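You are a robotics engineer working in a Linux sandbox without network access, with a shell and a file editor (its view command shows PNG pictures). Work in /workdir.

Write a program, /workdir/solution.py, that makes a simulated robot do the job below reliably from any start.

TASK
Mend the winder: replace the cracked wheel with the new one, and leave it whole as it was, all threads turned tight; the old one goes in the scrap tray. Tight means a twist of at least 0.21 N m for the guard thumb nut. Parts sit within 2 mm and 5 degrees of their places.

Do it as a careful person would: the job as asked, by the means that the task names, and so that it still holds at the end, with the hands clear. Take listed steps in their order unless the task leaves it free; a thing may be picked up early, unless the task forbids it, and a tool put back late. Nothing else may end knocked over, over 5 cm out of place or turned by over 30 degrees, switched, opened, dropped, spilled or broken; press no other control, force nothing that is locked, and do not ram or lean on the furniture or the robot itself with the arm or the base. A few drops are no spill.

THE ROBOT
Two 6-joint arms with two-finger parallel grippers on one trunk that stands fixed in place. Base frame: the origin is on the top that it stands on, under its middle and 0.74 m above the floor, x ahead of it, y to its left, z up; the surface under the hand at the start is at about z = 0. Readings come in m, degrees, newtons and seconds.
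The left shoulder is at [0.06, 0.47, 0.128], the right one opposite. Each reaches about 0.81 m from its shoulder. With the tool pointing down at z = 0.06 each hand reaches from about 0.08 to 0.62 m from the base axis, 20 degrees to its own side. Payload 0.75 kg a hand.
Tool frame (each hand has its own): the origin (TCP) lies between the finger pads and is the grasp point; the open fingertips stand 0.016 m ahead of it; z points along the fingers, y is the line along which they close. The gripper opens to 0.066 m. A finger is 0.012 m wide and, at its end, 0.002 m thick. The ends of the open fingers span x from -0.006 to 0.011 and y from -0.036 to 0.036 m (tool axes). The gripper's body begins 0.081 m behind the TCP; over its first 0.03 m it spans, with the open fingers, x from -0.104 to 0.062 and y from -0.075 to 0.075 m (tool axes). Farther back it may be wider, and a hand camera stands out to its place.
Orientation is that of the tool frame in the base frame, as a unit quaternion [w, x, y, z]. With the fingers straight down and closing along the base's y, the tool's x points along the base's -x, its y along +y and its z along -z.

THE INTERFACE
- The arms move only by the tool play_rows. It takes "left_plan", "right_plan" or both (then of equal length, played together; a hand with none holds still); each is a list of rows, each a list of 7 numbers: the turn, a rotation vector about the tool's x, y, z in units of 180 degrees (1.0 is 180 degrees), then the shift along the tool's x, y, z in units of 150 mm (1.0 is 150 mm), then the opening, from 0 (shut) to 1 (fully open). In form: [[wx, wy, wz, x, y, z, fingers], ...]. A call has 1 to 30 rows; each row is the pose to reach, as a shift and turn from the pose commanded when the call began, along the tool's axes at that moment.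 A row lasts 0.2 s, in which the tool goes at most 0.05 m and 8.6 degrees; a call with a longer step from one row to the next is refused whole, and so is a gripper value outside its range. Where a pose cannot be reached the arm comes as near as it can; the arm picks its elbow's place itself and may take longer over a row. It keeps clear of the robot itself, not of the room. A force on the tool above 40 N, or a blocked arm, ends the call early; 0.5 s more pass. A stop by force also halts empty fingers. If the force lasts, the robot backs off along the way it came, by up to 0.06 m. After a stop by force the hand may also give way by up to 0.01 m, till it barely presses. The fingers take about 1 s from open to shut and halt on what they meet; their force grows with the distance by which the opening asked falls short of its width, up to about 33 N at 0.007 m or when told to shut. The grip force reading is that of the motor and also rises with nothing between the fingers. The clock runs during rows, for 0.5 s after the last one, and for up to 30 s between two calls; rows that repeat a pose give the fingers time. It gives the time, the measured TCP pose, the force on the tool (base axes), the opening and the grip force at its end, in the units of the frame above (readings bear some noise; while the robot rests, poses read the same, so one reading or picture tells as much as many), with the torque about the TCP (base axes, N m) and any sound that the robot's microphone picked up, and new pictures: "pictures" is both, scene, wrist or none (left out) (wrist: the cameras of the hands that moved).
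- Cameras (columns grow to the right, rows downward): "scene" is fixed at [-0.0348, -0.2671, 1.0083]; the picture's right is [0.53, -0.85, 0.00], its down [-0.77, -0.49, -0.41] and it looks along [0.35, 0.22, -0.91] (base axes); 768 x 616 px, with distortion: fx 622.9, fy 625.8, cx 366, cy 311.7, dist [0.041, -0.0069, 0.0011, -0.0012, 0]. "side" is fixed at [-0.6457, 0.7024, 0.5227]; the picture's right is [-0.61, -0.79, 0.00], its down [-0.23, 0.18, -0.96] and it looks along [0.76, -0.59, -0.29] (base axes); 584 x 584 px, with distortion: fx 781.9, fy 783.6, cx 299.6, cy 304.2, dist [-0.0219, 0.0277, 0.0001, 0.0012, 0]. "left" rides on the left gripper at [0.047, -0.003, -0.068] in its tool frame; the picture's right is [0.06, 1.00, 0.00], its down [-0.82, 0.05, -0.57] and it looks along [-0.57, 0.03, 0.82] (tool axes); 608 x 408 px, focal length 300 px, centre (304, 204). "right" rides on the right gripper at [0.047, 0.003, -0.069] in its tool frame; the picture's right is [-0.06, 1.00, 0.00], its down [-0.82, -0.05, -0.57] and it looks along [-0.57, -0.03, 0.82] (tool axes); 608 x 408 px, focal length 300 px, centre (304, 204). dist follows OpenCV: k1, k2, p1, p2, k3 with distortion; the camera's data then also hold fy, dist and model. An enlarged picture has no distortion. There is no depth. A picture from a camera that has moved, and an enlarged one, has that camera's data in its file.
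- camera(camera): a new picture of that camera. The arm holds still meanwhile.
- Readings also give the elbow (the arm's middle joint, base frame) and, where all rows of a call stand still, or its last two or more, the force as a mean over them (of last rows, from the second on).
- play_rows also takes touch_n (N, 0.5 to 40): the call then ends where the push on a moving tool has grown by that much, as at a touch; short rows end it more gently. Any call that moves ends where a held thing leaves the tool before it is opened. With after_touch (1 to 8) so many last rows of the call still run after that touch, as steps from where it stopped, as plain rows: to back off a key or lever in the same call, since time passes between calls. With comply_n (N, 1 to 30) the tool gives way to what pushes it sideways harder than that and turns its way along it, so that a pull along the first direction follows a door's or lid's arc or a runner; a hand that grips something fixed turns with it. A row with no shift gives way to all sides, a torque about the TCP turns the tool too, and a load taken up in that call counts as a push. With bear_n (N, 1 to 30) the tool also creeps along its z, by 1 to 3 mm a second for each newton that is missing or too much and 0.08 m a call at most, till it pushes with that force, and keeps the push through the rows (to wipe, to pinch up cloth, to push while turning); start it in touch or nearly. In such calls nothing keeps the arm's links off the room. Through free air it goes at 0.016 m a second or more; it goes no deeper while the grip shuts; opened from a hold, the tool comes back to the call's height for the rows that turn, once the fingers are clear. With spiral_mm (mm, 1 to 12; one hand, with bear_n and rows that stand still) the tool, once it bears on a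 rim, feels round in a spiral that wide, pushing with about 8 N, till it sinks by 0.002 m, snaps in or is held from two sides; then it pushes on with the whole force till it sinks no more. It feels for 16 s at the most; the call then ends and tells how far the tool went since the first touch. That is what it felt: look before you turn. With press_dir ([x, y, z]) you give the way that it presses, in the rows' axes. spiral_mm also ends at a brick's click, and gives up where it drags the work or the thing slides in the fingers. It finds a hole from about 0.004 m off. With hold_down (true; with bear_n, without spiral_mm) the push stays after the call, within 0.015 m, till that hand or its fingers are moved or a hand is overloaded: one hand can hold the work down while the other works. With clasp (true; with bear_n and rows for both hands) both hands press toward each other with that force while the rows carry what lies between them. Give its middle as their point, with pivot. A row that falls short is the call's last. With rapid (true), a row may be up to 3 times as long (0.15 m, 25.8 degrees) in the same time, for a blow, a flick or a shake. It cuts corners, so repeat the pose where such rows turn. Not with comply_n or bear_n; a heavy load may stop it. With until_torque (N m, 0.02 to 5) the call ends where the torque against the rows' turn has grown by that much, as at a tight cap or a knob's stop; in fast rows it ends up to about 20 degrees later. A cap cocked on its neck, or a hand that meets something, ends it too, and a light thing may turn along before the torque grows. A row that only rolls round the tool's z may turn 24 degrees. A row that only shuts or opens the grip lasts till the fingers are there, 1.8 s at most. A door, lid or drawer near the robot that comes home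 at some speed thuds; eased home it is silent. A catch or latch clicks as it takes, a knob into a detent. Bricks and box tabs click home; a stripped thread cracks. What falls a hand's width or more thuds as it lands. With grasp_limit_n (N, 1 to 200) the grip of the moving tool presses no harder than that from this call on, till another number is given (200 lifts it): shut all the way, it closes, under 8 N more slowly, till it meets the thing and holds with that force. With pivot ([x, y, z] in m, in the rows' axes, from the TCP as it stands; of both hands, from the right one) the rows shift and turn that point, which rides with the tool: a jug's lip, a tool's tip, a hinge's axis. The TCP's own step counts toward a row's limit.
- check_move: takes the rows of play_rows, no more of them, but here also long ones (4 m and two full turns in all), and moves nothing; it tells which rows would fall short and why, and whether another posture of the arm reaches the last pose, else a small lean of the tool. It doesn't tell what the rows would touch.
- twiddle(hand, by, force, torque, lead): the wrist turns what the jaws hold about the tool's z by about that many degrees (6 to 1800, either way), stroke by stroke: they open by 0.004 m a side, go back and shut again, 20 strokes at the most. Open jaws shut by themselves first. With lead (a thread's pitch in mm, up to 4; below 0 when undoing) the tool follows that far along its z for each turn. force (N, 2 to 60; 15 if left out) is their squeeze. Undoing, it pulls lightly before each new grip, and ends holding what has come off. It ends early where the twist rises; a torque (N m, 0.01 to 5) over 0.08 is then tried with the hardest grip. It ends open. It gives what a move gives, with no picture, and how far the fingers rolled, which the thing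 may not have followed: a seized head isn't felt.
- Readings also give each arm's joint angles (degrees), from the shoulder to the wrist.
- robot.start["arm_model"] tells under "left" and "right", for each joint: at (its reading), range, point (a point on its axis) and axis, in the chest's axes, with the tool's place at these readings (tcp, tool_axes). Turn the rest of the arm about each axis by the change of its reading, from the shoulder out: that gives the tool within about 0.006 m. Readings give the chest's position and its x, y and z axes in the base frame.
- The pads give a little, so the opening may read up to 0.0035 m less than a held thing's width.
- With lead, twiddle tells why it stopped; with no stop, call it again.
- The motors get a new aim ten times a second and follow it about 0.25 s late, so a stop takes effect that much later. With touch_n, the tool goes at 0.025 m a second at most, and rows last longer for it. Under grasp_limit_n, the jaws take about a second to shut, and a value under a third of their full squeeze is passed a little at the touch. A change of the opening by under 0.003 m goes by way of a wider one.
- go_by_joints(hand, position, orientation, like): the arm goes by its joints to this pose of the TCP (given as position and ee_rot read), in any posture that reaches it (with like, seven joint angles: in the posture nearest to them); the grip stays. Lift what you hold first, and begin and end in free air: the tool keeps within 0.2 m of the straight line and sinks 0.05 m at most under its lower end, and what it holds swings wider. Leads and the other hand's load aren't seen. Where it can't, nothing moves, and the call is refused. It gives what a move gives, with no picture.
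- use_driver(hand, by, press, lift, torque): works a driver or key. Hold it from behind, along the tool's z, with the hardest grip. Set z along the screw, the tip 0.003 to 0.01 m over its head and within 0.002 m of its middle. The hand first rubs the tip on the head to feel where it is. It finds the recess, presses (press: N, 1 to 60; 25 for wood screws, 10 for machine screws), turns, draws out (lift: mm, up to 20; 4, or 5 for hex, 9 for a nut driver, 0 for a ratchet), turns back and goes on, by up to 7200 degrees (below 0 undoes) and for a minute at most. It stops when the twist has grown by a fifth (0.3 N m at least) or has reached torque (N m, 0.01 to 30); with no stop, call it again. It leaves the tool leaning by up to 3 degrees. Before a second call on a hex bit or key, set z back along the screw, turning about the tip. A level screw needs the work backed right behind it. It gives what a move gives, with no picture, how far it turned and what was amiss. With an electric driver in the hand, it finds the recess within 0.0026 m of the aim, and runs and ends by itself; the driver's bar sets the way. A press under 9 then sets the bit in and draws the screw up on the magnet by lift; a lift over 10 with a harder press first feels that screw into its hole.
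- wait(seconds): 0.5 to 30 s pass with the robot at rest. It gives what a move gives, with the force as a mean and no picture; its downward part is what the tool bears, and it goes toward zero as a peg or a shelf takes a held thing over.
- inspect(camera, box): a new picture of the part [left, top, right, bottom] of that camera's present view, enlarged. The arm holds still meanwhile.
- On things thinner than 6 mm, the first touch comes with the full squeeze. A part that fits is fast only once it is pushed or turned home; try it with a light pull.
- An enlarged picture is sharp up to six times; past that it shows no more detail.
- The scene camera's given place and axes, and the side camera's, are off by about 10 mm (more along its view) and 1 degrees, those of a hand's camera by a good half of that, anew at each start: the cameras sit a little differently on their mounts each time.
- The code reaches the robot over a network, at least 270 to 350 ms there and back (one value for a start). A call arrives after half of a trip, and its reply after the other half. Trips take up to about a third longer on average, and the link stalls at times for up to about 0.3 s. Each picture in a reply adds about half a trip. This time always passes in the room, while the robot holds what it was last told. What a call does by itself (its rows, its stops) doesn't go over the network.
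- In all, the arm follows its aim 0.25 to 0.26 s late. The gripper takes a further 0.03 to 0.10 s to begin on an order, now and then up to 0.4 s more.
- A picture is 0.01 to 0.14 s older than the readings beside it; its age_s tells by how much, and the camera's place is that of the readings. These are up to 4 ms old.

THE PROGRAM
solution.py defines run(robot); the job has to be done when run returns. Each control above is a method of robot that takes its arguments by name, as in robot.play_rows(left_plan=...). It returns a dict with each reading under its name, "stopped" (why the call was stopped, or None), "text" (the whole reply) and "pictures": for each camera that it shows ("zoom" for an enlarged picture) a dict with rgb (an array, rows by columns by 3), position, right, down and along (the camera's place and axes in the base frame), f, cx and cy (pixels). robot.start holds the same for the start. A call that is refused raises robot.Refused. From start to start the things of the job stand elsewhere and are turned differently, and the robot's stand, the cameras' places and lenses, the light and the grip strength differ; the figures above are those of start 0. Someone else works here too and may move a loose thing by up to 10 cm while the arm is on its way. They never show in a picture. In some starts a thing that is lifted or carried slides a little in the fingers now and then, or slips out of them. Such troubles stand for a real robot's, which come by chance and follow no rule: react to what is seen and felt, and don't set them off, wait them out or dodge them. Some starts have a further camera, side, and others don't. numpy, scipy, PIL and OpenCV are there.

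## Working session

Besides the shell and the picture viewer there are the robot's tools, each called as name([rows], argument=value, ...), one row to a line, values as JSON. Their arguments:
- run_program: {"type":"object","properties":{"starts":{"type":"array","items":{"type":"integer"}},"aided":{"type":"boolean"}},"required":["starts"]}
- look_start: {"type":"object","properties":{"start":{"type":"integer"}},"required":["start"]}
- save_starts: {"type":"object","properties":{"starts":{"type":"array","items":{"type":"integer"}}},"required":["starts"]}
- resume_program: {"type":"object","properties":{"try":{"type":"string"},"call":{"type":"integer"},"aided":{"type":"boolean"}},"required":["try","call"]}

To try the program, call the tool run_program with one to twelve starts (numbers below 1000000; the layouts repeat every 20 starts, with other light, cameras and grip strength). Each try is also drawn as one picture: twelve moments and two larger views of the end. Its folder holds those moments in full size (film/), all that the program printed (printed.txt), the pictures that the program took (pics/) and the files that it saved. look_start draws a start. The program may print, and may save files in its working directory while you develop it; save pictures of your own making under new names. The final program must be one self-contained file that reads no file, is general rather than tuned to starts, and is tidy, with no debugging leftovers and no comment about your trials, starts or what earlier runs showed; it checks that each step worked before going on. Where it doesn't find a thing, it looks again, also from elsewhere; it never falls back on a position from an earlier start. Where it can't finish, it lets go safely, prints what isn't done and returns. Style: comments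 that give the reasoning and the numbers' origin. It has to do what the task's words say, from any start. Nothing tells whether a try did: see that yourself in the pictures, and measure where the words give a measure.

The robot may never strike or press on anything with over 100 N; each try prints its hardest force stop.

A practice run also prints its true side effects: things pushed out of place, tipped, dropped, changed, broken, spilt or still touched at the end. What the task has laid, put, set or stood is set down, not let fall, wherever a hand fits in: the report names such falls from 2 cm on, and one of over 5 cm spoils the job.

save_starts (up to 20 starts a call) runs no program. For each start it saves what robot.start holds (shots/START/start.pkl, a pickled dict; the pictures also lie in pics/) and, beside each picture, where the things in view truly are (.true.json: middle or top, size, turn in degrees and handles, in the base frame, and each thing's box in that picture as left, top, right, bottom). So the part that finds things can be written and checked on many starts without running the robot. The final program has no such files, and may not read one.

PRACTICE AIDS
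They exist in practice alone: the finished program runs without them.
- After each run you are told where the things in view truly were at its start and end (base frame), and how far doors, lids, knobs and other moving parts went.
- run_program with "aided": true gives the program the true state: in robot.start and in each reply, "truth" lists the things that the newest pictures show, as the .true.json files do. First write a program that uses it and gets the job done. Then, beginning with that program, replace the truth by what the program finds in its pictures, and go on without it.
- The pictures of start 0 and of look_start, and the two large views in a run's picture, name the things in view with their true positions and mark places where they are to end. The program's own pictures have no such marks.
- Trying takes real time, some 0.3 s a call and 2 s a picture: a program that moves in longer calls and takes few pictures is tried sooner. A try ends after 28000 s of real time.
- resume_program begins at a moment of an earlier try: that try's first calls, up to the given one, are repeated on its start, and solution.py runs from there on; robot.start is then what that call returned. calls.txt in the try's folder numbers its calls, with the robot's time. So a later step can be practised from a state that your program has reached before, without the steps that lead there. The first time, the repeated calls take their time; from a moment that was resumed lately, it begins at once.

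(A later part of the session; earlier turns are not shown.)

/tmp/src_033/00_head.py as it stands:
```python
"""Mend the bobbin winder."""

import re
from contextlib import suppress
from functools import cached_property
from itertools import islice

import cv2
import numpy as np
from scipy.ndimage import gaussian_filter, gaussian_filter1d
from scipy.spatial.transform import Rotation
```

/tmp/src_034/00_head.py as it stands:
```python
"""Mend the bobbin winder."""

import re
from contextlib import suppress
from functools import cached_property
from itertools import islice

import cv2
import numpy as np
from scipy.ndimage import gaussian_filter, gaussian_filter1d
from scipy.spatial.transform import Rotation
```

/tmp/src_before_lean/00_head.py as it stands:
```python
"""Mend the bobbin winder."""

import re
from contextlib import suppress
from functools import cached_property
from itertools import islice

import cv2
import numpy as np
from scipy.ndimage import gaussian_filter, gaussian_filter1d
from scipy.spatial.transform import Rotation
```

```bash
cd /workdir && cat src/00_head.py src/1*.py
```

```text
"""Mend the bobbin winder.

The spindle carries, from the top, a thumb nut, a guard and the cracked wheel.
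The nut is unscrewed, it and the guard are set aside, the cracked wheel is laid
in the scrap tray, and the new wheel, the guard and the nut go back on.

The scene camera finds things roughly, by their colours. The hand's camera then
fits their known outlines, which gives their poses to a fraction of a millimetre.
Each step looks at its result; after a slip or a miss, the part is sought and
the step begun again. Lengths are in metres and angles in degrees.
"""

import re
from contextlib import suppress
from functools import cached_property
from itertools import islice

import cv2
import numpy as np
from scipy.ndimage import gaussian_filter, gaussian_filter1d
from scipy.spatial.transform import Rotation

# ---------------------------------------------------------------- geometry

UP = np.array([0.0, 0.0, 1.0])
FINGERS_DOWN = np.diag([-1.0, 1.0, -1.0])


class Trouble(Exception):
    """A step that didn't work and that the step itself can't put right."""


class Mishap(Trouble):
    """A slip or a miss, after which the step can be begun again."""


class OutOfReach(Mishap):
    """A pose that the arm can't take, or can't get to."""


def turn(rotvec):
    return Rotation.from_rotvec(rotvec).as_matrix()


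def rotvec_of(axes):
    return Rotation.from_matrix(axes).as_rotvec()


def spin(degrees):
    return turn(UP * np.radians(degrees))


def unit(v):
    return v / np.maximum(np.linalg.norm(v, axis=-1, keepdims=True), 1e-12)


def across(v):
    """Length of the horizontal part."""
    return np.hypot(v[..., 0], v[..., 1])


def bearing(v):
    return np.degrees(np.arctan2(v[1], v[0]))


def wrap(degrees):
    return (degrees + 180) % 360 - 180


def angle_between(a, b):
    return np.degrees(np.arccos(np.clip(unit(a) @ unit(b), -1, 1)))


def swing(a, b):
    """The smallest turn that takes direction a to direction b."""
    return turn(unit(np.cross(a, b)) * np.radians(angle_between(a, b)))


def at_height(p, z):
    return np.array([p[0], p[1], z])


def circle(radius, z=0.0, count=12):
    a = np.arange(count) * 2 * np.pi / count
    return np.c_[radius * np.cos(a), radius * np.sin(a), np.full(count, z)]


def grid(xs, ys, z=0.0):
    return np.array(np.meshgrid(xs, ys, z, indexing="ij")).reshape(3, -1).T


class Pose:
    """A frame: its origin p and its axes, the columns of R."""

    def __init__(self, p=(0, 0, 0), R=np.eye(3)):
        self.p, self.R = np.array(p, float), np.array(R, float)

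    def __matmul__(self, other):
        return Pose(self.out(other.p), self.R @ other.R)

    def inverse(self):
        return Pose(-self.R.T @ self.p, self.R.T)

    def out(self, points):
        return np.asarray(points) @ self.R.T + self.p

    def into(self, points):
        return (np.asarray(points) - self.p) @ self.R

    def shifted(self, by):
        return Pose(self.p + by, self.R)


def upright(R):
    """These tool axes, swung till the fingers point straight down."""
    return swing(R[:, 2], -UP) @ R


def pointing_down(p, yaw, lean=0):
    """A pose of the tool. It leans about the fingers' closing line; a lean above 0 takes the camera's side down."""
    return Pose(p, spin(yaw) @ FINGERS_DOWN @ turn([0, -np.radians(lean), 0]))
```

```bash
cd /workdir && cat src/60_job.py
```

```text
# ---------------------------------------------------------------- the job

HOVER = 0.05       # above a grasp: the part is in full view, and the fingers clear the spindle
CEILING = 0.35     # higher up, the wrist can't bend far enough to point the fingers down
SIGHT_YAW = -30    # to the winder: the camera sees three of its edges and the spool, and the fingers miss the pin
TIGHT = 0.21       # N m, as asked
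TIGHTEN_TO = 0.33  # half as much again, as the twist is only reckoned from the motor's torque
# A bore finds the spindle's chamfered tip from 2 mm off. If it doesn't, the aim is varied by as
# much: first along the camera's line of sight (the tool's x), which the camera judges worst.
AIMS = 0.002 * np.array([(0, 0, 0), (1, 0, 0), (-1, 0, 0), (0, 1, 0), (0, -1, 0), (1.5, 1, 0), (1.5, -1, 0),
                         (-1.5, 1, 0), (-1.5, -1, 0)])


class Job:
    def __init__(self, robot):
        self.arms = [Arm(robot, "left"), Arm(robot, "right")]
        self.arm = None  # the one at work
        self.upset = False  # whether something has gone wrong since a part was last fitted
        self.nut, self.guard = Nut(), Guard()
        self.old, self.new = Wheel("cracked wheel", old_tyre), Wheel("new wheel", new_tyre)
        self.bench = Bench(robot, [self.nut, self.guard, self.old, self.new])

    # -- getting about

    def home(self, arm):
        """High over the arm's own side of the bench, out of the scene camera's way."""
        return pointing_down((0.27, 0.45 * np.sign(arm.shoulder[1]), 0.31), 0)

    def over_spindle(self, height):
        return at_height(self.bench.winder.p, height)

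    def body(self):
        """Points on the hand and on what it holds."""
        arm = self.arm
        points = hand_points(arm.opening)
        return np.vstack([points, arm.held.out(arm.load.hull(0))]) if arm.load else points

    def travel(self, goal):
        """Go up, across and down, by the shortest way that leaves room."""
        arm, bench, start, body = self.arm, self.bench, self.arm.tool, self.body()
        aside = unit(np.cross(UP, goal.p - start.p))
        ways = []
        for lift in (0, 0.03, 0.06, 0.1):
            height = max(start.p[2], goal.p[2]) + lift
            for rise, fall in np.minimum([(height, height), (start.p[2] + lift, goal.p[2] + lift)], CEILING):
                up, over = Pose(at_height(start.p, rise), start.R), Pose(at_height(goal.p, fall), goal.R)
                level = arm.line(up, over, 0.015, 7)
                for bow in (0, -0.05, 0.05, -0.12, 0.12):
                    bowed = [pose.shifted(aside * bow * np.sin(np.pi * (k + 1) / len(level)))
                             for k, pose in enumerate(level)]
                    way = arm.line(start, up, 0.015) + bowed + arm.line(over, goal, 0.015)
                    length = np.linalg.norm(np.diff([pose.p for pose in way], axis=0), axis=1).sum()
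                    ways.append((length, way))
        queue = sorted((length, False, k) for k, (length, _) in enumerate(ways))
        while queue:  # a way costs at least its length, so only the short ones need rating
            cost, rated, k = queue.pop(0)
            way = [arm.within_reach(pose) for pose in ways[k][1]]
            if not rated:
                cost += 0.3 * (bench.crowding(way, body) + bench.near_wall([arm.elbow(pose) for pose in way])).sum()
                queue = sorted(queue + [(cost, True, k)])
            elif not any(arm.blocked(arm.route(*way))):
                return arm.go(*way)
        raise OutOfReach(f"there is no way for the {arm.side} arm")

    def rise(self, height):
        """Straight up, till the TCP is about that high. Going up, it trails its aim by 0.01 m."""
        arm = self.arm
        for _ in range(3):
            if arm.tool.p[2] < height - 0.006:
                arm.go(Pose(at_height(arm.tool.p, height + 0.01), arm.tool.R), step=0.012)

    def park(self):
        if self.arm:
            self.travel(self.home(self.arm))
            self.arm = None

    def take_over(self, arm):
        if arm is not self.arm:
            self.park()
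            self.arm = arm
        if not arm.calibrated:
            self.get_bearings()

    def get_bearings(self):
        """Measure where the arm's camera sits and by how much its readings are off."""
        arm, bench, winder = self.arm, self.bench, self.bench.winder
        arm.open(0.05)  # the fingers read true once they have moved
        arm.open(FULL_OPENING)
        yaw, spots = bearing(winder.R[:, 0]), patch(winder.p, 0.2, 0.008)
        for swung, height in ((0, 0.19), (-40, 0.17), (40, 0.17), (-80, 0.2), (80, 0.2), (0, 0.23)):
            place = winder.out([0, 0.02, height]) - spin(yaw + swung) @ [0.025, 0, 0]
            self.travel(pointing_down(place, yaw + swung))
            arm.camera.balance(bench.without_leaflet(arm.look()), spots[bench.distances(spots).min(0) > 0.02])
            if arm.calibrated or arm.calibrate():
                view = self.view_past_parts()
                for guess, _ in view.candidates(WINDER_MARKS + [SPOOL_MARK], patch(winder.p, 0.07, 0.003), [yaw]):
                    found, share = view.fit(winder_outline, guess, 0.01, 4)
                    if share > 0.55:
                        arm.correct(winder @ found.inverse() @ arm.tool)
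                        return
        raise Trouble(f"the {arm.side} hand's camera doesn't make out the winder")

    def view_past_parts(self):
        arm = self.arm
        view = arm.look()
        for part in self.bench.parts:
            pose = arm.tool @ arm.held if part is arm.load else part.pose
            if pose:
                view.mask(pose.out(part.hull()))
        return view

    def sight(self):
        """Measure the tool's true pose anew, against the winder."""
        arm, winder = self.arm, self.bench.winder
        view = self.view_past_parts()
        # A lug can pass for the body's end; a freer fit gets past that, but is less exact where little shows.
        firm, free = (view.fit(winder_outline, winder, 0.002 * doubt, doubt) for doubt in (1, 3))
        found, share = free if free[1] > firm[1] + 0.1 or firm[1] <= 0.55 else firm
        if share > 0.55:
            arm.correct(winder @ found.inverse() @ arm.tool)

    def rated(self, part, p, poses_at):
        """The tool's poses for the part at p, at every yaw, each with a cost for lack of room and for the turn."""
        arm, winder = self.arm, self.bench.winder
        at_spindle = across(p - winder.p) < 0.01
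        liked = bearing(winder.R[:, 0]) + SIGHT_YAW if at_spindle else arm.heading(p) + arm.roll(arm.tool)
        sight_line = np.linspace(arm.mount.p, [part.radius, 0, 0.005], 12)
        points = np.vstack([hand_points(part.opening), sight_line])
        for swung in range(-180, 180, 10):
            tool = poses_at(liked + swung)
            crowding = self.bench.crowding([tool.shifted(UP * z) for z in (0, 0.025, HOVER)], points, part).max()
            yield crowding + abs(swung) / (200 if at_spindle else 1000), tool

    def tool_to_put(self, part, p, worst=np.inf):
        """The tool's best pose to put the held part's frame at p."""
        level = part.level(self.arm.held).inverse()
        return self.best_of(self.rated(part, p, lambda yaw: Pose(p, spin(yaw)) @ level), worst)

    def tool_to_grasp(self, part):
        """The tool's best pose to grasp the part. It leans to get at it beside something, or to turn it over."""
        p, options = part.pose.p, []

        def tool_at(yaw):  # it leans about the middle of the pads, 0.006 m below the part's frame
            tool = self.arm.within_reach(pointing_down(p + UP * (part.bite + 0.02), yaw, lean))
            return Pose(p - UP * 0.006 - tool.R[:, 2] * (part.bite + 0.006), tool.R)

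        for lean in [0] if self.bench.on_spindle(part) else [0, LEANS[0] / 2, LEANS[0]]:
            off = abs(lean - LEANS[0] * part.upside_down)
            options += [(cost + part.wrench(tool.R[:, 1]) + 0.15 * np.sqrt(off) + self.arm.snagged(tool), tool)
                        for cost, tool in self.rated(part, p, tool_at)]
        return self.best_of(options, 6)

    def best_of(self, options, worst):
        """Of these costs and poses, the cheapest pose that the arm can take."""
        arm = self.arm
        options = sorted(((cost + arm.strain(tool), tool) for cost, tool in options), key=lambda option: option[0])
        for cost, tool in options:
            low = tool.shifted(-UP * 0.008)  # the aim leads the tool
            if cost < min(options[0][0] + 1, worst) and not arm.blocked(arm.route(tool.shifted(UP * HOVER), low))[-1]:
                return tool
        raise OutOfReach(f"there is no room for the {arm.side} hand")

    # -- finding things

    def lookouts(self):
        """Ways to look for something: with the hands out of the way, and then with each hand's camera."""
        self.park()
        yield self.bench.camera.look
        for arm in self.arms:
            if self.bench.overview:  # the bench is known, so the arm can get its bearings first
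                self.take_over(arm)
                self.park()
            self.arm = arm
            for y in (0.28, 0.08):
                place = np.array([0.26, y * np.sign(arm.shoulder[1]), 0.33])  # above the leaflet's ridge
                for roll in (0, 120, -120):
                    arm.go(pointing_down(place, arm.heading(place) + roll))
                    yield arm.look
            arm.go(self.home(arm))
            self.arm = None

    def search(self, name, find):
        for look in self.lookouts():
            found = find(look)
            if found:
                return found
        raise Trouble(f"{name} can't be found")

    def survey(self):
        """Take both hands out of the scene camera's way, and see what stands where."""
        bench = self.bench
        for arm in self.arms:
            # The hands start just in front of the leaflet's ridge: back off from it first.
            back = arm.tool.p + [-0.06, 0.1 * (self.home(arm).p[1] - arm.tool.p[1]), 0]
            arm.go(Pose(at_height(back, max(back[2], 0.29)), arm.tool.R), self.home(arm))
        bench.camera.balance(bench.camera.look(), patch((0.25, 0), 0.25, 0.01))
        self.search("the winder, the tray or the leaflet", lambda look: bench.take_stock(look()))
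        stack = (self.old, self.guard, self.nut)
        for part in stack:
            part.pose = Pose(self.over_spindle(part.seated_top))
        self.park()
        bench.remember(stack)
        self.new.pose = bench.find_part(bench.camera.look, self.new)

    def see(self, part, within):
        """Look at the part from where the hand is. Tells whether it lies where it was thought to."""
        bench, expected = self.bench, part.pose
        if expected.p[2] > BODY_TOP:
            self.sight()
        found = bench.confirm(self.arm.look, part, expected)
        if not found and not isinstance(part, Tumbled):
            found = bench.find_part(self.arm.look, part)
        part.pose = found or expected
        return found and np.linalg.norm(found.p - expected.p) < within

    # -- handling parts

    def working_point(self, p):
        """Where the TCP must be able to point straight down, to work at p."""
        return at_height(p, 0.115 if across(p - self.bench.winder.p) < 0.01 else 0.05)

    def arm_for(self, *places):
        """The arm that reaches all these places best; failing that, the first of them. After two snags they swap."""
        def rank(arm):
            slacks = [arm.slack(pointing_down(self.working_point(p), 0)) for p in places]
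            reaches = [arm.reaches(self.working_point(p)) for p in places]
            ease = min(slacks) + 0.02 * (arm is self.arm) if all(reaches) else slacks[0]
            return reaches[0], -(len(arm.snags) // 2), all(reaches), ease
        return max(self.arms, key=rank)

    def locate(self, part):
        """The part as it lies, sought if need be. Once it has been handled, it may have tumbled."""
        def find(look):
            for shape in (part, part.tumbled) if part.handled else (part,):
                shape.pose = self.bench.find_part(look, shape)
                if shape.pose:
                    return shape
        return part if part.pose else part.tumbled if part.tumbled.pose else self.search(f"the {part.name}", find)

    def pick(self, part, target):
        """Lift the part, flat or tumbled, with the arm that suits the target."""
        for _ in range(20):
            shape = self.locate(part)
            self.take_over(self.arm_for(shape.pose.p, target))
            arm, expected = self.arm, shape.pose
            arm.open(FULL_OPENING)
            self.travel(self.tool_to_grasp(shape).shifted(UP * HOVER))
            if not self.see(shape, 0.012):
                if shape.pose is expected:
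                    shape.forget()
            elif self.unscrew() if shape is self.nut and self.bench.on_spindle(shape) else self.grasp(shape):
                return self.lift(shape)
            else:
                self.back_off(shape.pose.p[2] + HOVER)
        raise Trouble(f"the {part.name} can't be grasped")

    def grasp(self, part):
        """Lower the open fingers round the part, with a look before they pass its top and one at the end."""
        arm = self.arm
        arm.open(part.opening)
        grasp = self.tool_to_grasp(part)
        if angle_between(grasp.R[:, 0], arm.tool.R[:, 0]) > 15:
            self.travel(grasp.shifted(UP * HOVER))
        for above, within in ((0.018, 0.007), (0.0, 0.005)):
            goal = grasp.shifted(UP * above)
            arm.centre(goal, 0.002)
            arm.lower(goal)
            expected = part.pose.p
            if not self.see(part, within):
                return False
            grasp = grasp.shifted(part.pose.p - expected)
        arm.settle(grasp)
        return arm.tool.p[2] < grasp.p[2] + 0.004 and arm.shut_on(part)

    def lift(self, part):
        """Take the gripped part clear of where it lay; first away from another one, which it would drag along."""
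        arm, lay = self.arm, part.pose.p
        clear = SPINDLE_TIP + 0.012 if self.bench.on_spindle(part) else lay[2] + 0.015
        arm.load, part.pose, part.missed = part, None, []
        for each in self.arms:
            each.snags.clear()
        for other in self.bench.parts:
            if other.pose and other.radius < across(lay - other.pose.p) < other.radius + part.radius + 0.003:
                arm.centre(arm.tool.shifted(0.006 * unit(at_height(lay - other.pose.p, 0))), 0.002)
        self.rise(arm.tool.p[2] + clear - (arm.tool @ arm.held).out(part.hull(0))[:, 2].min())

    def back_off(self, height):
        """Let go of anything but the load, and rise."""
        arm = self.arm
        arm.snags.append(arm.tool)
        if not arm.load:
            arm.open(min(max(arm.opening, 0.03) + 0.008, FULL_OPENING))
        self.rise(height)
        # Where the hand has given way, so has its aim; in free air, they lie close together.
        arm.aim = Pose(arm.read.p + np.clip(arm.aim.p - arm.read.p, -0.008, 0.008), arm.aim.R)

    def measure_load(self):
        """See how the part sits in the fingers, where it may have slid and tilted."""
        arm, part = self.arm, self.arm.load
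        view = arm.look(arm.tool.out(arm.held.p), 1.7 * part.radius)
        view.pose = arm.mount
        for doubt in (1, 1.6):
            shift = np.array([0.005, 0.0025, 0.005]) * doubt  # the pads keep it from shifting along their closing line
            held, share = view.fit(part.outline, arm.held, shift, (5 * doubt, 5 * doubt, 0.1), snap=True)
            if share > 0.55:
                arm.held = held
                return

    def put_down(self, part, p):
        """Set the held part down with its foot at p. Tells whether it met the ground there and was let go."""
        arm = self.arm
        height = -part.level(arm.held).into(arm.held.out(part.hull(0)))[:, 2].min()
        goal = self.tool_to_put(part, p + UP * height, worst=1)
        self.travel(goal.shifted(UP * 0.035))
        arm.lower(goal.shifted(UP * 0.012))
        early = arm.sink(goal.p[2], 4)
        if early < 0.01:
            arm.open(part.opening)
        else:  # it has slid unseen; or something lies there, and the next try will put this right again
            arm.held = arm.held.shifted(-UP * early @ arm.tool.R)
        self.rise(goal.p[2] + HOVER)
        return not arm.load

    def put_down_nearby(self, part, arms):
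        for spot in islice(self.bench.free_spots(part, arms), 12):
            with suppress(OutOfReach):
                if self.put_down(part, spot):
                    part.rests.append(spot)
                    return
        raise Trouble(f"the {part.name} can't be set down")

    def set_aside(self, part, arms=None):
        self.measure_load()
        self.put_down_nearby(part, arms or [self.arm])
        return self.see(part, 0.15) and not self.bench.on_spindle(part)

    def turn_up(self, part):
        """Set a part down with its top face as nearly up as may be: from upside down on its rim, from there flat."""
        arm = self.arm
        if arm.load is part:
            arm.load, part.upside_down = part.tumbled, False
            arm.held = arm.held @ Pose(-UP * part.height / 2, FINGERS_DOWN)
        self.put_down_nearby(part.tumbled, [arm])
        part.tumbled.topple()

    def scrap(self, part):
        """Set the held part down in the tray, which may have been moved since it was last seen."""
        bench, expected = self.bench, self.bench.tray.p
        # The camera sees past the held part only on its own side of the fingers.
        tool = self.tool_to_put(part, expected + UP * 0.02)
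        self.travel(Pose(at_height(expected + 0.025 * tool.R[:, 0], 0.125), tool.R))
        tray = bench.find_tray(self.view_past_parts()) or bench.find_tray(bench.camera.look())
        if not tray:
            self.set_aside(part)
            bench.tray = self.search("the tray", lambda look: bench.find_tray(look()))
            return False
        bench.tray = tray
        self.measure_load()
        if across(tray.p - expected) > 0.02 or not self.put_down(part, tray.p + UP * TRAY_FLOOR):
            return False
        return self.see(part, 0.03) and bench.in_tray(part)

    def guard_in_place(self):
        """Past the held nut, only part of the guard shows, which places it to 0.006 m."""
        self.sight()
        seen = self.bench.confirm(self.arm.look, self.guard, self.guard.pose)
        return seen and np.linalg.norm(seen.p - self.guard.pose.p) < 0.008

    def slip_on(self, part, top):
        """Put the held part over the spindle and down, till its top face is at that height. Tells whether it went."""
        arm, place, travel = self.arm, self.over_spindle(top), SPINDLE_TIP + part.bore - top
        self.measure_load()
        self.travel(self.tool_to_put(part, place).shifted(UP * (travel + part.height - part.bore + 0.018)))
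        if part is self.nut and self.upset and not self.guard_in_place():
            self.set_aside(part)
            self.bring(self.guard, self.spindle, self.fit_on)
            return False
        for aim in AIMS:
            for above in (0.012, 0.005):
                self.sight()
                self.measure_load()
                seated = self.tool_to_put(part, place)
                entry = seated.shifted(UP * (travel + above))
                arm.centre(entry, 0.003)
                arm.lower(entry)
            arm.centre(entry.shifted(entry.R @ aim), 0.0006)
            left, before = arm.sink(seated.p[2], 6), np.inf
            while 0.003 < left < before - 0.005:  # it rests on the tip, or it binds
                arm.wiggle()
                left, before = arm.sink(seated.p[2], 10), left
            if left <= 0.003:
                arm.open(part.opening)
                part.pose = Pose(place)
                return True
            self.rise(entry.p[2] + 0.01)
        self.set_aside(part)  # for a new grip
        return False

    def fit_on(self, part):
        if not self.slip_on(part, part.seated_top):
            return False
        self.arm.draw_up(Pose(self.over_spindle(part.seated_top + 0.016), self.arm.tool.R))  # the fingertips' length
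        self.rise(part.seated_top + HOVER - 0.02)
        self.upset = False
        return self.see(part, 0.002)

    def bring(self, part, target, put):
        """Carry the part to target(), where put(part) lays it and tells whether it is right."""
        for _ in range(20):
            try:
                if not (self.arm and self.arm.load):
                    if part is self.old and self.bench.in_tray(self.locate(part)):
                        return  # it has slipped into the tray, or was not seen there at once
                    self.pick(part, target())
                arm = self.arm
                leaning = angle_between(arm.held.R[:, 2], -UP) > ASKEW
                if arm.load is not part or part.upside_down and leaning:
                    self.turn_up(part)
                elif self.arm_for(target(), arm.tool.p) is not arm and not arm.reaches(self.working_point(target())):
                    self.set_aside(part, self.arms)  # for the other arm to take
                elif part.upside_down or leaning:
                    self.set_aside(part)  # for a better grip
                elif put(part):
                    return
            except Mishap as mishap:
                print(f"{mishap}; trying again")
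                self.upset = True
                part.tumbled.forget()  # it may have rolled, or have been something else
                self.back_off(np.clip(self.arm.tool.p[2] + 0.02, 0.08, 0.16))
        raise Trouble(f"the {part.name} doesn't get to its place")

    # -- the nut

    def thread_left(self):
        return self.nut.pose.p[2] - self.nut.seated_top

    def grip_nut(self, roll):
        """Let go of the nut, roll the wrist to that angle, see where the nut is and take a new grip."""
        arm, nut = self.arm, self.nut
        arm.open(nut.opening - 0.003)
        arm.twist(roll - arm.roll(arm.read))
        nut.pose = self.bench.confirm(arm.look, nut, nut.pose) or nut.pose
        arm.settle(Pose(nut.pose.p + UP * nut.bite, upright(arm.tool.R)))
        if not arm.shut_on(nut):
            raise Mishap("the fingers missed the nut")

    def turn_nut(self, degrees, **options):
        """One stroke, in which the hand follows the thread. Tells whether the nut ran freely."""
        arm, nut = self.arm, self.nut
        before = arm.roll(arm.read)
        rise = np.clip(PITCH * degrees / 360, -max(self.thread_left(), 0), max(THREAD_TRAVEL - self.thread_left(), 0))
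        free = arm.twist(degrees, rise, **options)
        nut.pose = nut.pose.shifted(UP * rise * (arm.roll(arm.read) - before) / degrees)
        return free

    def comes_off(self):
        """Whether a light pull lifts the gripped nut."""
        arm = self.arm
        before = arm.tool.p[2]
        arm.shift(UP * 0.022, step=0.004, touch_n=12)
        return arm.tool.p[2] > before + 0.004

    def unscrew(self):
        arm = self.arm
        self.grip_nut(arm.roll(arm.read))
        first, last = arm.roll_range()
        for _ in range(30):
            self.grip_nut(first)
            near_end = self.nut.upside_down or self.thread_left() > THREAD_TRAVEL - 0.002
            self.turn_nut(last - first)
            if near_end and self.comes_off():
                return True
        raise Trouble("the nut doesn't come off")

    def screw_on(self, nut):
        arm = self.arm
        if not self.slip_on(nut, nut.seated_top + THREAD_TRAVEL):
            return False
        last, first = arm.roll_range()
        for stroke in range(30):
            self.grip_nut(first)
            if stroke < 3 and self.thread_left() < 0.003 and self.comes_off():
                nut.upside_down = True  # only then does it slide down past the thread
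                self.lift(nut)
                return False
            if self.thread_left() > THREAD_TRAVEL - 0.0005:
                arm.shift(-UP * 0.002)  # a light push lets the thread catch
            if self.turn_nut(last - first, until_torque=0.14) and arm.moment < 0.14:
                continue
            if self.thread_left() > 0.003:  # it binds before it is home: never force a thread
                self.turn_nut(first - arm.roll(arm.read))
            elif self.tighten(first, last):
                self.rise(nut.seated_top + HOVER)
                return True
        raise Trouble("the nut doesn't get tight")

    def tighten(self, first, last):
        """Turn the seated nut on in small steps. Tells whether it then bears the twist asked for, with a margin."""
        arm, nut = self.arm, self.nut
        # The wrist's own friction is read with open fingers, in the same way of turning.
        arm.open(nut.opening - 0.003)
        arm.twist(min(first, last + 230) - arm.roll(arm.read))
        friction = []
        for _ in range(3):
            arm.twist(-5, rest=3)
            friction.append(arm.moment)
        self.grip_nut(arm.roll(arm.read))
        twists, borne = [0.0], 0.0
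        while arm.roll(arm.aim) > last + 5 and borne < TIGHTEN_TO:
            arm.twist(-5, rest=3)
            twists.append(arm.moment - np.mean(friction))
            borne = max(borne, np.mean(twists[-2:]), twists[-1] - 0.06)  # a single reading may be that far off
        arm.open(nut.opening)
        print(f"the nut bears {borne:.2f} N m")
        return borne > 1.25 * TIGHT

    # -- all of it

    def check(self):
        """With the hands away, see that the cracked wheel is still in the tray, and put it back if it isn't."""
        bench, old = self.bench, self.old
        bench.tray = self.search("the tray", lambda look: bench.find_tray(look()))
        shape = self.locate(old)
        shape.pose = bench.confirm(bench.camera.look, shape, shape.pose)
        self.bring(old, self.tray, self.scrap)

    def spindle(self):
        return self.bench.winder.p

    def tray(self):
        return self.bench.tray.p

    def steps(self):
        return [("see what stands where", self.survey),
                ("unscrew the thumb nut", lambda: self.bring(self.nut, self.spindle, self.set_aside)),
                ("take off the guard", lambda: self.bring(self.guard, self.spindle, self.set_aside)),
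                ("put the cracked wheel in the tray", lambda: self.bring(self.old, self.tray, self.scrap)),
                ("fit the new wheel", lambda: self.bring(self.new, self.spindle, self.fit_on)),
                ("fit the guard", lambda: self.bring(self.guard, self.spindle, self.fit_on)),
                ("screw the nut on tight", lambda: self.bring(self.nut, self.spindle, self.screw_on)),
                ("look it all over", self.check)]

    def withdraw(self):
        """Set down what is still held, let go and take the hand away."""
        arm = self.arm
        if arm:
            if arm.load:
                self.put_down_nearby(arm.load, [arm])
            self.back_off(0.14)
            self.park()


def run(robot):
    job = Job(robot)
    steps = job.steps()
    try:
        while steps:
            steps[0][1]()
            print("done:", steps.pop(0)[0])
    except (Trouble, robot.Refused) as trouble:
        print(f"stopped, as {trouble}. Not done:", "; ".join(name for name, _ in steps))
    try:
        job.withdraw()
    except (Trouble, robot.Refused) as trouble:
        print(f"the hand can't withdraw, as {trouble}")
```

```bash
cd /workdir && cat src/50_bench.py src/40_arm.py
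```

```text
# ---------------------------------------------------------------- the bench

ROOM = 0.02  # what the hand keeps from things, where it can: it strays by up to 0.01 m


def outside(excess):
    """Distance from a solid, given by how much a point exceeds its bounds along each axis."""
    return np.linalg.norm(np.maximum(excess, 0), axis=-1) + np.minimum(excess.max(-1), 0)


def from_box(points, xs, ys, top):
    return outside(np.maximum([xs[0], ys[0], -1] - points, points - [xs[1], ys[1], top]))


def from_post(points, middle, radius, top):
    return outside(np.stack([across(points[..., :2] - middle[:2]) - radius, points[..., 2] - top], -1))


def patch(middle, half, step):
    """Bench points in a square."""
    steps = np.arange(-half, half + step / 2, step)
    return grid(steps, steps) + at_height(middle, 0)


def ahead(step):
    """Bench points in front of the robot."""
    return grid(np.arange(-0.05, 0.65, step), np.arange(-0.5, 0.5, step))


def standing(pose):
    """The nearest pose that stands flat on the bench."""
    return Pose(at_height(pose.p, 0), spin(bearing(pose.R[:, 0])))


class Bench:
    """What stands where. The scene camera's picture of the winder fixes the frame for all else."""

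    def __init__(self, robot, parts):
        self.camera, self.parts = Camera(robot, "scene"), parts
        self.winder = self.leaflet = self.tray = self.overview = None

    # -- finding things

    def find_leaflet(self, view):
        """It stands ahead of the robot and shows its face; seen on edge, a streak of glare would pass for it."""
        spots = ahead(0.014)
        for guess, _ in view.candidates(LEAFLET_MARKS, spots[spots[:, 0] > 0.2], range(-60, 61, 5), 8):
            pose, share = view.fit(leaflet_outline, guess, (0.015, 0.015, 0.005), (1, 1, 4))
            if share > 0.5 and angle_between(pose.into(view.pose.p) + [LEAFLET_FOOT, 0, 0], LEAFLET_FACE) < 70:
                return standing(pose)

    def find_winder(self, view):
        for guess, score in view.candidates([SPOOL_MARK] + WINDER_MARKS, ahead(0.005), range(-180, 180, 5)):
            pose, share = view.fit(winder_outline, guess, (0.005, 0.005, 0.001), (0.3, 0.3, 4))
            if score * share > 0.3:
                return standing(pose)

    def find_tray(self, view):
        for guess, score in view.candidates(TRAY_MARKS, ahead(0.006), range(-90, 90, 10), 2):
            pose, share = view.fit(tray_outline, guess, (0.01, 0.01, 0.005), (1, 1, 8))
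            if score > 0.7 and share > 0.35:
                return standing(pose)

    def take_stock(self, view):
        """Tells whether, with this picture, the three large things have been found."""
        self.leaflet = self.leaflet or self.find_leaflet(view)
        self.without_leaflet(view)
        self.winder = self.winder or self.find_winder(view)
        self.tray = self.tray or self.find_tray(view)
        return self.leaflet and self.winder and self.tray

    def without_leaflet(self, view, above=0.0):
        """Its drawings look like the parts."""
        if self.leaflet:
            ends = (-LEAFLET_END, LEAFLET_END)
            view.mask(self.leaflet.out(np.vstack([on_leaflet(ends, (above, LEAFLET_RIDGE)), grid(LEAFLET_FOOT, ends)])))
        return view

    def remember(self, stack):
        """Keep the view of the bench, with the stack painted out, to tell later what has come to lie where."""
        view = self.overview = self.without_leaflet(self.camera.look())
        body = view.colour_at(self.winder.out(border(BODY_X, BODY_Y, BODY_TOP, -0.012)))
        view.fill(view.rgb, np.vstack([part.pose.out(part.hull(0.003)) for part in stack]), body.tolist())

    def without_lookalikes(self, view, part):
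        """The grey and black parts that lie about could pass for one another."""
        for other in self.parts:
            if other.name != part.name and other.colour is not red and other.pose and not self.on_spindle(other):
                view.mask(other.pose.out(other.hull(0.003)))
        return self.without_leaflet(view, 0.04 * part.handled)  # what has rolled to its foot is seen against it

    def confirm(self, look, part, guess):
        """The part's exact pose near this guess, if it is there. Nothing lies in mid-air."""
        pose = part.make_out(lambda *ball: self.without_lookalikes(look(*ball), part), guess)
        if pose and isinstance(part, Tumbled):
            if pose.p[2] - part.height > self.ground(pose.p + circle(part.radius), part).max() + 0.015:
                return None
        return pose

    def ground(self, spots, but_part):
        """The height of what a part would lie on at these spots."""
        levels = [BODY_TOP * (from_box(self.winder.into(spots), BODY_X, BODY_Y, 1) < 0),
                  TRAY_FLOOR * (from_box(self.tray.into(spots), TRAY_X, TRAY_Y, 1) < 0)]
        return np.max(levels + [part.pose.p[2] * (across(spots - part.pose.p) < part.radius)
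                                for part in self.parts if part.pose and part is not but_part], 0)

    def find_part(self, look, part):
        """Seek the part on the spindle, and wherever it has room to lie but wasn't sought thrice in vain.

        It shows by its colours or, to the scene camera, as something that wasn't there before.
        Only the latter tells the steel nut from the pale winder, or a tumbled part from other things.
        """
        spots = self.winder.out(grid(np.arange(*SEARCHED_X, 0.002), np.arange(*SEARCHED_Y, 0.002)))
        misses = sum(across(spots - place) < 0.015 for place in part.missed)
        spots = spots[(self.from_leaflet(spots) > 0.004) & (misses < 3)]
        view, cues, guesses = self.without_lookalikes(look(), part), [part.marks], []
        tumbled = isinstance(part, Tumbled)
        if look == self.camera.look:
            view.compare(self.overview)
            fresh = [(changed, np.vstack([circle(k * part.radius) for k in (0.5, 0.9)])), part.marks[0]]
            cues = [fresh] if tumbled else [fresh, part.marks]
        elif tumbled:  # other things stand farther out, and the leaflet's foot is as pale as steel
            spots = spots[(across(spots - self.winder.p) < 0.3) & (self.from_leaflet(spots) > 0.04)]
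        if not tumbled:
            perches = self.winder.out(part.perches())
            odds = 1 - 10 * across(perches - self.winder.p)
            guesses = [guess for guess, _ in view.candidates(part.marks, perches, count=1, odds=odds)]
        spots[:, 2] = self.ground(spots, part) + part.height
        odds = 1 / (1 + 1.5 * across(spots - self.winder.p))
        for marks in cues:
            guesses += [guess for guess, _ in view.candidates(marks, spots, count=20, odds=odds)
                        if self.distances(guess.p, part).min() > 0.002][:4]
        for guess in guesses:
            pose = self.confirm(look, part, guess)
            if pose:
                return pose

    def on_spindle(self, part):
        return across(part.pose.p - self.winder.p) < 0.004

    def in_tray(self, part):
        inside = from_box(self.tray.into(part.pose.p), TRAY_X, TRAY_Y, 1) < -TRAY_WALL
        return inside and part.pose.p[2] < TRAY_RIM + 0.006  # lying across the rim, it would be 0.013 m above it

    # -- keeping clear of them

    def from_leaflet(self, points):
        leaf = self.leaflet.into(points)
        return np.maximum((leaf + [LEAFLET_FOOT, 0, 0]) @ LEAFLET_FACE,
                          from_box(leaf, (-LEAFLET_FOOT, LEAFLET_FOOT), (-LEAFLET_END, LEAFLET_END), LEAFLET_RIDGE))

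    def distances(self, points, but_part=None):
        """From each solid to the points."""
        w, t = self.winder.into(points), self.tray.into(points)
        tray = from_box(t, TRAY_X, TRAY_Y, 1)
        solids = [from_box(w, BODY_X, BODY_Y, BODY_TOP),
                  from_box(w, (-0.013, 0.013), np.add(BODY_Y, (-0.022, 0.022)), 0.008),  # its screwed-down lugs
                  from_post(w, SPOOL, SPOOL_RADIUS, 0.098), from_post(w, BOBBIN, BOBBIN_RADIUS, 0.068),
                  from_post(w, (0, 0), 0.004, SPINDLE_TIP), from_post(w, (0.022, 0), 0.002, 0.062),  # a brass pin
                  outside(np.stack([np.maximum(tray, -tray - TRAY_WALL), t[..., 2] - TRAY_RIM], -1)),
                  self.from_leaflet(points) - 0.008,  # it is light, and seen only from afar
                  from_post(points, (0, 0), 0.045, 0.06), from_post(points, (0, 0), 0.03, 1),  # the robot's trunk
                  from_post(points, (0.06, 0.47), 0.11, 0.05), from_post(points, (0.06, -0.47), 0.11, 0.05)]
        return np.array(solids + [from_post(points, part.pose.p, part.radius, part.pose.p[2])
                                  for part in self.parts if part.pose and part is not but_part])

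    def crowding(self, poses, points, but_part=None):
        """For a body in each of these poses: 0 if it has room all round, 1 for each thing it touches, or more."""
        nearest = self.distances(np.array([pose.out(points) for pose in poses]), but_part).min(-1)
        return (np.maximum(1 - nearest / ROOM, 0) ** 2 + 200 * np.maximum(-nearest, 0)).sum(0)

    def near_wall(self, elbows):
        """The like for an elbow, which is 0.09 m wide."""
        gaps = self.winder.into(elbows)[:, 1] - WALL_Y - 0.045
        return np.maximum(1 - gaps / ROOM, 0) ** 2

    def free_spots(self, part, arms):
        """Places on the bare bench that these arms reach, with room round the part; the best first."""
        spots = patch(self.winder.p, 0.3, 0.01)
        room = self.distances(spots + UP * 0.01, part).min(0) - part.radius
        spots, room = spots[room > 0.012], room[room > 0.012]
        wanted = 0.08 if part.upside_down or isinstance(part, Tumbled) else 0.04  # a leaning hand needs more
        bare = self.overview.scan([(wood, np.vstack([circle(0.015), circle(0.035), circle(0.055)]))], spots)
        cost = across(spots - self.winder.p) + 3 * np.maximum(wanted - room, 0) + 0.5 * (1 - bare)
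        cost += 2 * np.maximum(0.16 - across(spots), 0)  # nearer the trunk, the hand can't turn every way
        cost += 0.1 * sum(across(spots - rest) < 0.05 for rest in part.rests)  # for a new grip, a new place
        for arm in arms:  # each keeps to its own side, which leaves the middle free for handing over
            cost += 2 * np.maximum(across(spots - arm.shoulder) - 0.45, 0)
        offered = []
        for spot in spots[np.argsort(cost)]:
            if (spot[0] > 0 and all(across(spot - other) > 0.03 for other in offered)
                    and all(arm.reaches(spot + UP * 0.09) and across(spot - arm.shoulder) > 0.25 for arm in arms)):
                offered.append(spot)
                yield spot

# ---------------------------------------------------------------- an arm

FULL_OPENING = 0.066
WRIST = 0.200     # behind the TCP; this and the next from robot.start["arm_model"]
STRETCH = 0.606   # shoulder to wrist with a straight elbow
ROLL_LIMIT = 155  # the last joint stops at 175 degrees either way
LEANS = (-36, 45)  # farther than this, the gripper's body would meet the bench
TRAIL = 0.018     # in free air the tool trails its aim by up to 0.012 m
BORNE = 15        # N; going down through free air, friction reads as up to 5 N


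def finger_edges(opening, side):
    """Tip corner and upward direction of a finger's front and back edge, in the tool frame."""
    flip, gap = np.array([1, side, 1]), np.array([0, opening / 2, 0])
    return ((gap + [0.0080, 0.0003, 0.0172]) * flip, flip * [0.160, 0.545, -1],
            (gap + [-0.0019, 0.0, 0.0156]) * flip, flip * [-0.366, 0.105, -1])


def fingers_outline(opening):
    stretches = []
    for side in (-1, 1):
        front, up_front, back, up_back = finger_edges(opening, side)
        for start, end, outward, count in (
                (front + 0.002 * up_front, front + 0.022 * up_front, (1, side, 0), 25),
                (back + 0.002 * up_back, back + 0.030 * up_back, (0, -side, 0), 25),
                (0.85 * front + 0.15 * back, 0.15 * front + 0.85 * back, (0, -side, 0.3), 10)):
            stretches.append((np.linspace(start, end, count), np.tile(unit(end - start), (count, 1)),
                              np.tile(outward, (count, 1)), black, but(black)))
    return lambda eye: stretches


def finger_hull(opening, side):
    """A finger is a wedge: 12 mm wide at its tip, 56 by 30 mm at its root."""
    return np.vstack([grid((-0.003, 0.009), side * (opening / 2 + np.array([-0.0005, 0.003])), 0.0175),
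                      grid((-0.028, 0.028), side * (opening / 2 + np.array([0.004, 0.033])), -0.045)])


def hand_points(opening):
    """Points on the fingers, their rail, the camera, its mount and the wrist, in the tool frame."""
    fingers = [np.linspace(*np.split(finger_hull(opening, side), 2), 8).reshape(-1, 3) for side in (-1, 1)]
    return np.vstack(fingers + [border((-0.02, 0.02), (-0.076, 0.076), -0.068),
                                grid((0.045, 0.065), (-0.012, 0.012), -0.066),
                                grid((-0.06, -0.083, -0.106), (-0.025, 0, 0.025), (-0.081, -0.125)),
                                circle(0.045, -0.14), circle(0.045, -0.2)])


def rows_short(reply):
    """The numbers of the rows that, in the robot's words, fall short."""
    found = re.search(r"(?:fall short|as far as the arm can): row ([\d, ]+)", reply["text"])
    return [int(number) for number in re.findall(r"\d+", found[1])] if found else []


class Arm:
    """One arm. Poses given to and by it are true ones, as far as its camera has shown.

    The motors' readings are off by millimetres and degrees, but by the same
    amount in the same posture. That error is measured against the winder.
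    """

    def __init__(self, robot, side):
        self.robot, self.side, self.camera = robot, side, Camera(robot, side)
        self.shoulder = np.add(robot.start["chest position"], robot.start["arm_model"][side]["point"][1])
        self.load, self.held = None, None  # the part in the fingers, and its pose in the tool frame
        self.snags = []  # the tool's poses where something has gone wrong since a part was last lifted
        self.note(robot.start)
        self.aim = self.read  # what the motors are told
        self.grip = 1.0
        self.mount = self.read.inverse() @ self.camera.lens.pose  # the camera's pose in the tool frame
        self.calibrated = False
        self.shift_error, self.turn_error = np.zeros(3), np.zeros(3)

    def note(self, reply):
        w, x, y, z = reply[self.side + "_ee_rot"]
        self.read = Pose(reply[self.side + "_position"], Rotation.from_quat([x, y, z, w]).as_matrix())
        self.opening = reply[self.side + "_opening"]
        self.force, self.moment = reply[self.side + "_force"][2], reply[self.side + "_moment"][2]

    # -- where the tool is

    def heading(self, p):
        return bearing(p - self.shoulder)

    @property
    def tool(self):
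        # The turn error comes from the arm's joints, so it swings round with the arm.
        error = turn(spin(self.heading(self.read.p)) @ self.turn_error)
        return Pose(self.read.p + self.shift_error, error @ self.read.R)

    def reading_for(self, pose):
        p = pose.p - self.shift_error
        return Pose(p, turn(spin(self.heading(p)) @ self.turn_error).T @ pose.R)

    def correct(self, true):
        """Take this as the tool's true pose at the present readings."""
        self.shift_error = true.p - self.read.p
        self.turn_error = spin(-self.heading(self.read.p)) @ rotvec_of(true.R @ self.read.R.T)

    def roll(self, pose):
        """The last joint's angle."""
        return wrap(bearing(np.cross(pose.R[:, 1], UP)) - self.heading(pose.p))

    def slack(self, pose):
        """By how much the arm could stretch farther than this pose needs."""
        return STRETCH - np.linalg.norm(self.reading_for(pose).out([0, 0, -WRIST]) - self.shoulder)

    def strain(self, pose):
        """A cost for a pose near the end of the arm's reach or of its last joint's range."""
        return 300 * max(0.01 - self.slack(pose), 0) + 10 * (abs(self.roll(pose)) > ROLL_LIMIT - 15)

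    def snagged(self, pose):
        """A cost for coming at a place in much the same way as has failed before."""
        return sum(max(1.5 - 2 * np.linalg.norm(rotvec_of(snag.R.T @ pose.R)), 0)
                   for snag in self.snags if np.linalg.norm(snag.p - pose.p) < 0.04)

    def reaches(self, p):
        """Whether the fingers can point straight down there, with the elbow still well bent."""
        return self.slack(pointing_down(p, 0)) > 0.02

    def elbow(self, pose):
        """The elbow's rear corner from above: it swings out behind the shoulder as the arm folds."""
        wrist = pose.out([0, 0, -WRIST]) - self.shoulder
        pitch = np.arctan2(wrist[2], across(wrist)) + np.arccos(min(np.linalg.norm(wrist) / STRETCH, 1))
        return self.shoulder + unit(at_height(wrist, 0)) * (STRETCH / 2 * np.cos(pitch) - 0.085)

    def within_reach(self, pose):
        """The pose, leant toward the shoulder if the wrist would be too far out."""
        reading = self.reading_for(pose)
        back, home = -reading.R[:, 2], self.shoulder - reading.p
        far = np.linalg.norm(home)
        widest = np.arccos(np.clip((far ** 2 + WRIST ** 2 - (STRETCH - 0.012) ** 2) / (2 * far * WRIST), -1, 1))
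        lean = max(np.radians(angle_between(back, home)) - widest, 0)
        return Pose(pose.p, turn(unit(np.cross(back, home)) * lean) @ pose.R)

    # -- its camera

    def look(self, point=None, radius=None):
        self.camera.lens.pose = self.tool @ self.mount
        view = self.camera.look(point, radius)
        view.pose = self.camera.lens.pose
        for side in (-1, 1):
            view.mask(self.tool.out(finger_hull(self.opening, side)))
        return view

    def calibrate(self):
        """Find where the camera sits on the hand, from how it sees the empty fingers."""
        view = self.camera.look()
        view.pose = self.mount
        fingers, share = view.fit(fingers_outline(self.opening), Pose(), 0.006, 0.6)
        if share > 0.75 and np.linalg.norm(fingers.p) < 0.025:
            self.mount = fingers.inverse() @ self.mount
            self.calibrated = True
        return self.calibrated

    # -- moving

    def plan(self, aims):
        """These aims as the rows of a call. A turn of over 180 degrees goes on the same way round."""
        rows, turned = [], np.zeros(3)
        for aim in aims:
            step = self.aim.inverse() @ aim
            short = rotvec_of(step.R) / np.pi
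            turned = min(short, short - 2 * unit(short), key=lambda way: np.linalg.norm(way - turned))
            rows.append([*turned.tolist(), *(step.p / 0.15).tolist(), self.grip])
        return {self.side + "_plan": rows}

    def blocked(self, aims):
        """For up to 30 aims along this way, the last included: whether the arm would fall short of them.

        The mast on the robot's trunk leans this way or that, and only the robot itself knows how.
        """
        aims = aims[::-int(np.ceil(len(aims) / 30))][::-1]
        short = rows_short(self.robot.check_move(**self.plan(aims)))
        return [row + 1 in short for row in range(len(aims))]

    def play(self, aims, **options):
        """Send the motors through these aims, one a row. Tells whether all rows ran."""
        for first in range(0, len(aims), 30):
            batch, lead = aims[first:first + 30], self.aim.p - self.read.p
            reply = self.robot.play_rows(**self.plan(batch), **options)
            self.note(reply)
            short = rows_short(reply)
            if short:  # the call has ended there, and the aim has gone only as far as the arm can
                self.aim = self.read.shifted(np.clip(lead, -0.006, 0.006))
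            elif not reply["stopped"]:
                self.aim = batch[-1]
            elif "line" in reply["stopped"]:  # after a touch, the aim is level with the tool
                way = unit(batch[-1].p - self.aim.p)
                self.aim = self.aim.shifted(way * ((self.read.p - self.aim.p) @ way))
            else:
                self.aim = self.read
            self.check_load()
            missing = self.read.inverse() @ batch[-1]  # sag and friction account for 0.02 m and 8 degrees
            if short and (np.linalg.norm(missing.p) > 0.025 or np.linalg.norm(rotvec_of(missing.R)) > np.radians(12)):
                raise OutOfReach(f"the {self.side} arm fell short")
            if reply["stopped"]:
                return False
        return True

    def check_load(self):
        if self.load and self.opening < self.load.widths[0] - 0.008:
            part, self.load = self.load, None
            raise Mishap(f"the {part.name} slipped out of the fingers")

    def line(self, start, end, step, degrees=8.2):
        """Poses from start to end; the tool rolls the way that its last joint allows."""
        yaw = (self.heading(end.p) + self.roll(end)) - (self.heading(start.p) + self.roll(start))
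        lean = rotvec_of(spin(-yaw) @ end.R @ start.R.T)
        swept = abs(yaw) + np.degrees(np.linalg.norm(lean))
        count = int(max(np.linalg.norm(end.p - start.p) / step, swept / degrees)) + 1  # a row may turn 8.6
        return [Pose(start.p + k * (end.p - start.p), spin(k * yaw) @ turn(k * lean) @ start.R)
                for k in np.arange(1, count + 1) / count]

    def route(self, *poses, step=0.025):
        """The aims that lead through these poses."""
        aims = [self.aim]
        for pose in poses:
            aims += self.line(aims[-1], self.reading_for(self.within_reach(pose)), step)
        return aims[1:]

    def go(self, *poses, step=0.025):
        if not self.play(self.route(*poses, step=step)):
            raise Mishap(f"the {self.side} arm met something on its way")

    def shift(self, by, step=0.006, **options):
        return self.play(self.line(self.aim, self.aim.shifted(by), step), **options)

    def nudge(self, pose):
        """Move the aim by what is still missing, which makes up for sag and friction."""
        now = self.tool
        aim = Pose(self.aim.p + pose.p - now.p, pose.R @ now.R.T @ self.aim.R)
        if not self.play(self.line(self.aim, aim, 0.006)) or across(self.aim.p - self.read.p) > TRAIL:
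            raise Mishap(f"the {self.side} hand is caught on something")

    def centre(self, pose, tolerance):
        """Bring the tool over this pose. Its height stays, as reversing that upsets the rest."""
        for _ in range(6):
            if across(self.tool.p - pose.p) < tolerance and angle_between(self.tool.R[:, 2], pose.R[:, 2]) < 1:
                break
            self.nudge(Pose(at_height(pose.p, self.tool.p[2]), pose.R))

    def lower(self, pose):
        """Go down to this pose in steps, each of which makes up for the sideways error, or till the hand is borne."""
        for _ in range(int((self.tool.p[2] - pose.p[2]) / 0.005) + 8):
            if self.tool.p[2] > pose.p[2] + 0.0012 and self.force < BORNE:
                self.nudge(Pose(at_height(pose.p, max(self.tool.p[2] - 0.006, pose.p[2])), pose.R))

    def draw_up(self, pose):
        """Go up in such steps: a finger that strays against a light part would take it along."""
        for _ in range(10):
            if self.tool.p[2] < pose.p[2]:
                self.nudge(Pose(at_height(pose.p, self.tool.p[2] + 0.005), pose.R))

    def settle(self, pose):
        """Bring the tool to this pose from above or, if it has gone too far, from below."""
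        self.lower(pose.shifted(UP * 0.0005))
        for _ in range(4):
            if self.tool.p[2] < pose.p[2] - 0.002:
                self.nudge(pose)
        self.centre(pose, 0.0012)

    def sink(self, height, force):
        """Go straight down till something bears the tool, as is expected at this height.

        Friction can feel like a touch, so an early one counts only if it comes
        again. Tells by how much the tool has stayed above the height.
        """
        for _ in range(6):
            before = self.tool.p[2]
            free = self.shift(-UP * (max(before - height, 0) + 0.016), step=0.004, touch_n=force)
            left = self.tool.p[2] - height
            if left < -0.008 or not free and (left < 0.0015 or before - self.tool.p[2] < 0.001):
                break
        return left

    def wiggle(self):
        """Bear down with about 10 N while circling and rolling a little, so that a bore finds its shaft.

        A plain push doesn't do it: the joints' friction keeps the hand from giving way sideways.
        """
        self.play([Pose(self.aim.p + spin(45 * k) @ [0.0035 * min((24 - k) / 4, 1), 0, -0.009 * min(k / 5, 1)],
                        spin(10 * np.sin(k * np.pi / 6)) @ self.aim.R) for k in range(1, 25)])

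    def rolls(self, degrees):
        """The aims for a roll about the fingers' axis, anticlockwise from above."""
        count = int(abs(degrees) / 23.5) + 1  # a row that only rolls may turn 24 degrees
        return [self.aim @ Pose(R=spin(-degrees * k / count)) for k in range(1, count + 1)]

    def roll_range(self):
        """Between which angles the last joint can turn here."""
        now, ends = self.roll(self.read), []
        for end in (-ROLL_LIMIT, ROLL_LIMIT):
            blocked = self.blocked(self.rolls(end - now))
            ends.append(now + (end - now) * max(blocked.index(True) - 1, 0) / len(blocked) if any(blocked) else end)
        return ends

    def twist(self, degrees, rise=0.0, rest=0, **options):
        """Roll and rise by that much, and then stand still for some rows."""
        aims = self.rolls(degrees)
        aims = [aim @ Pose((0, 0, -rise * (k + 1) / len(aims))) for k, aim in enumerate(aims)]
        return self.play(aims + aims[-1:] * rest, **options)

    def open(self, opening):
        if self.load:
            self.load.pose, self.load = self.tool @ self.held, None
        self.grip = opening / FULL_OPENING
        self.play([self.aim])

    def shut_on(self, part):
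        """Tells whether the fingers have stopped at the part's width; the pads give 0.0035 m at most."""
        self.open(0.0)
        self.held, part.handled = self.tool.inverse() @ part.pose, True
        return part.widths[0] - 0.005 < self.opening < part.widths[1] + 0.002
```

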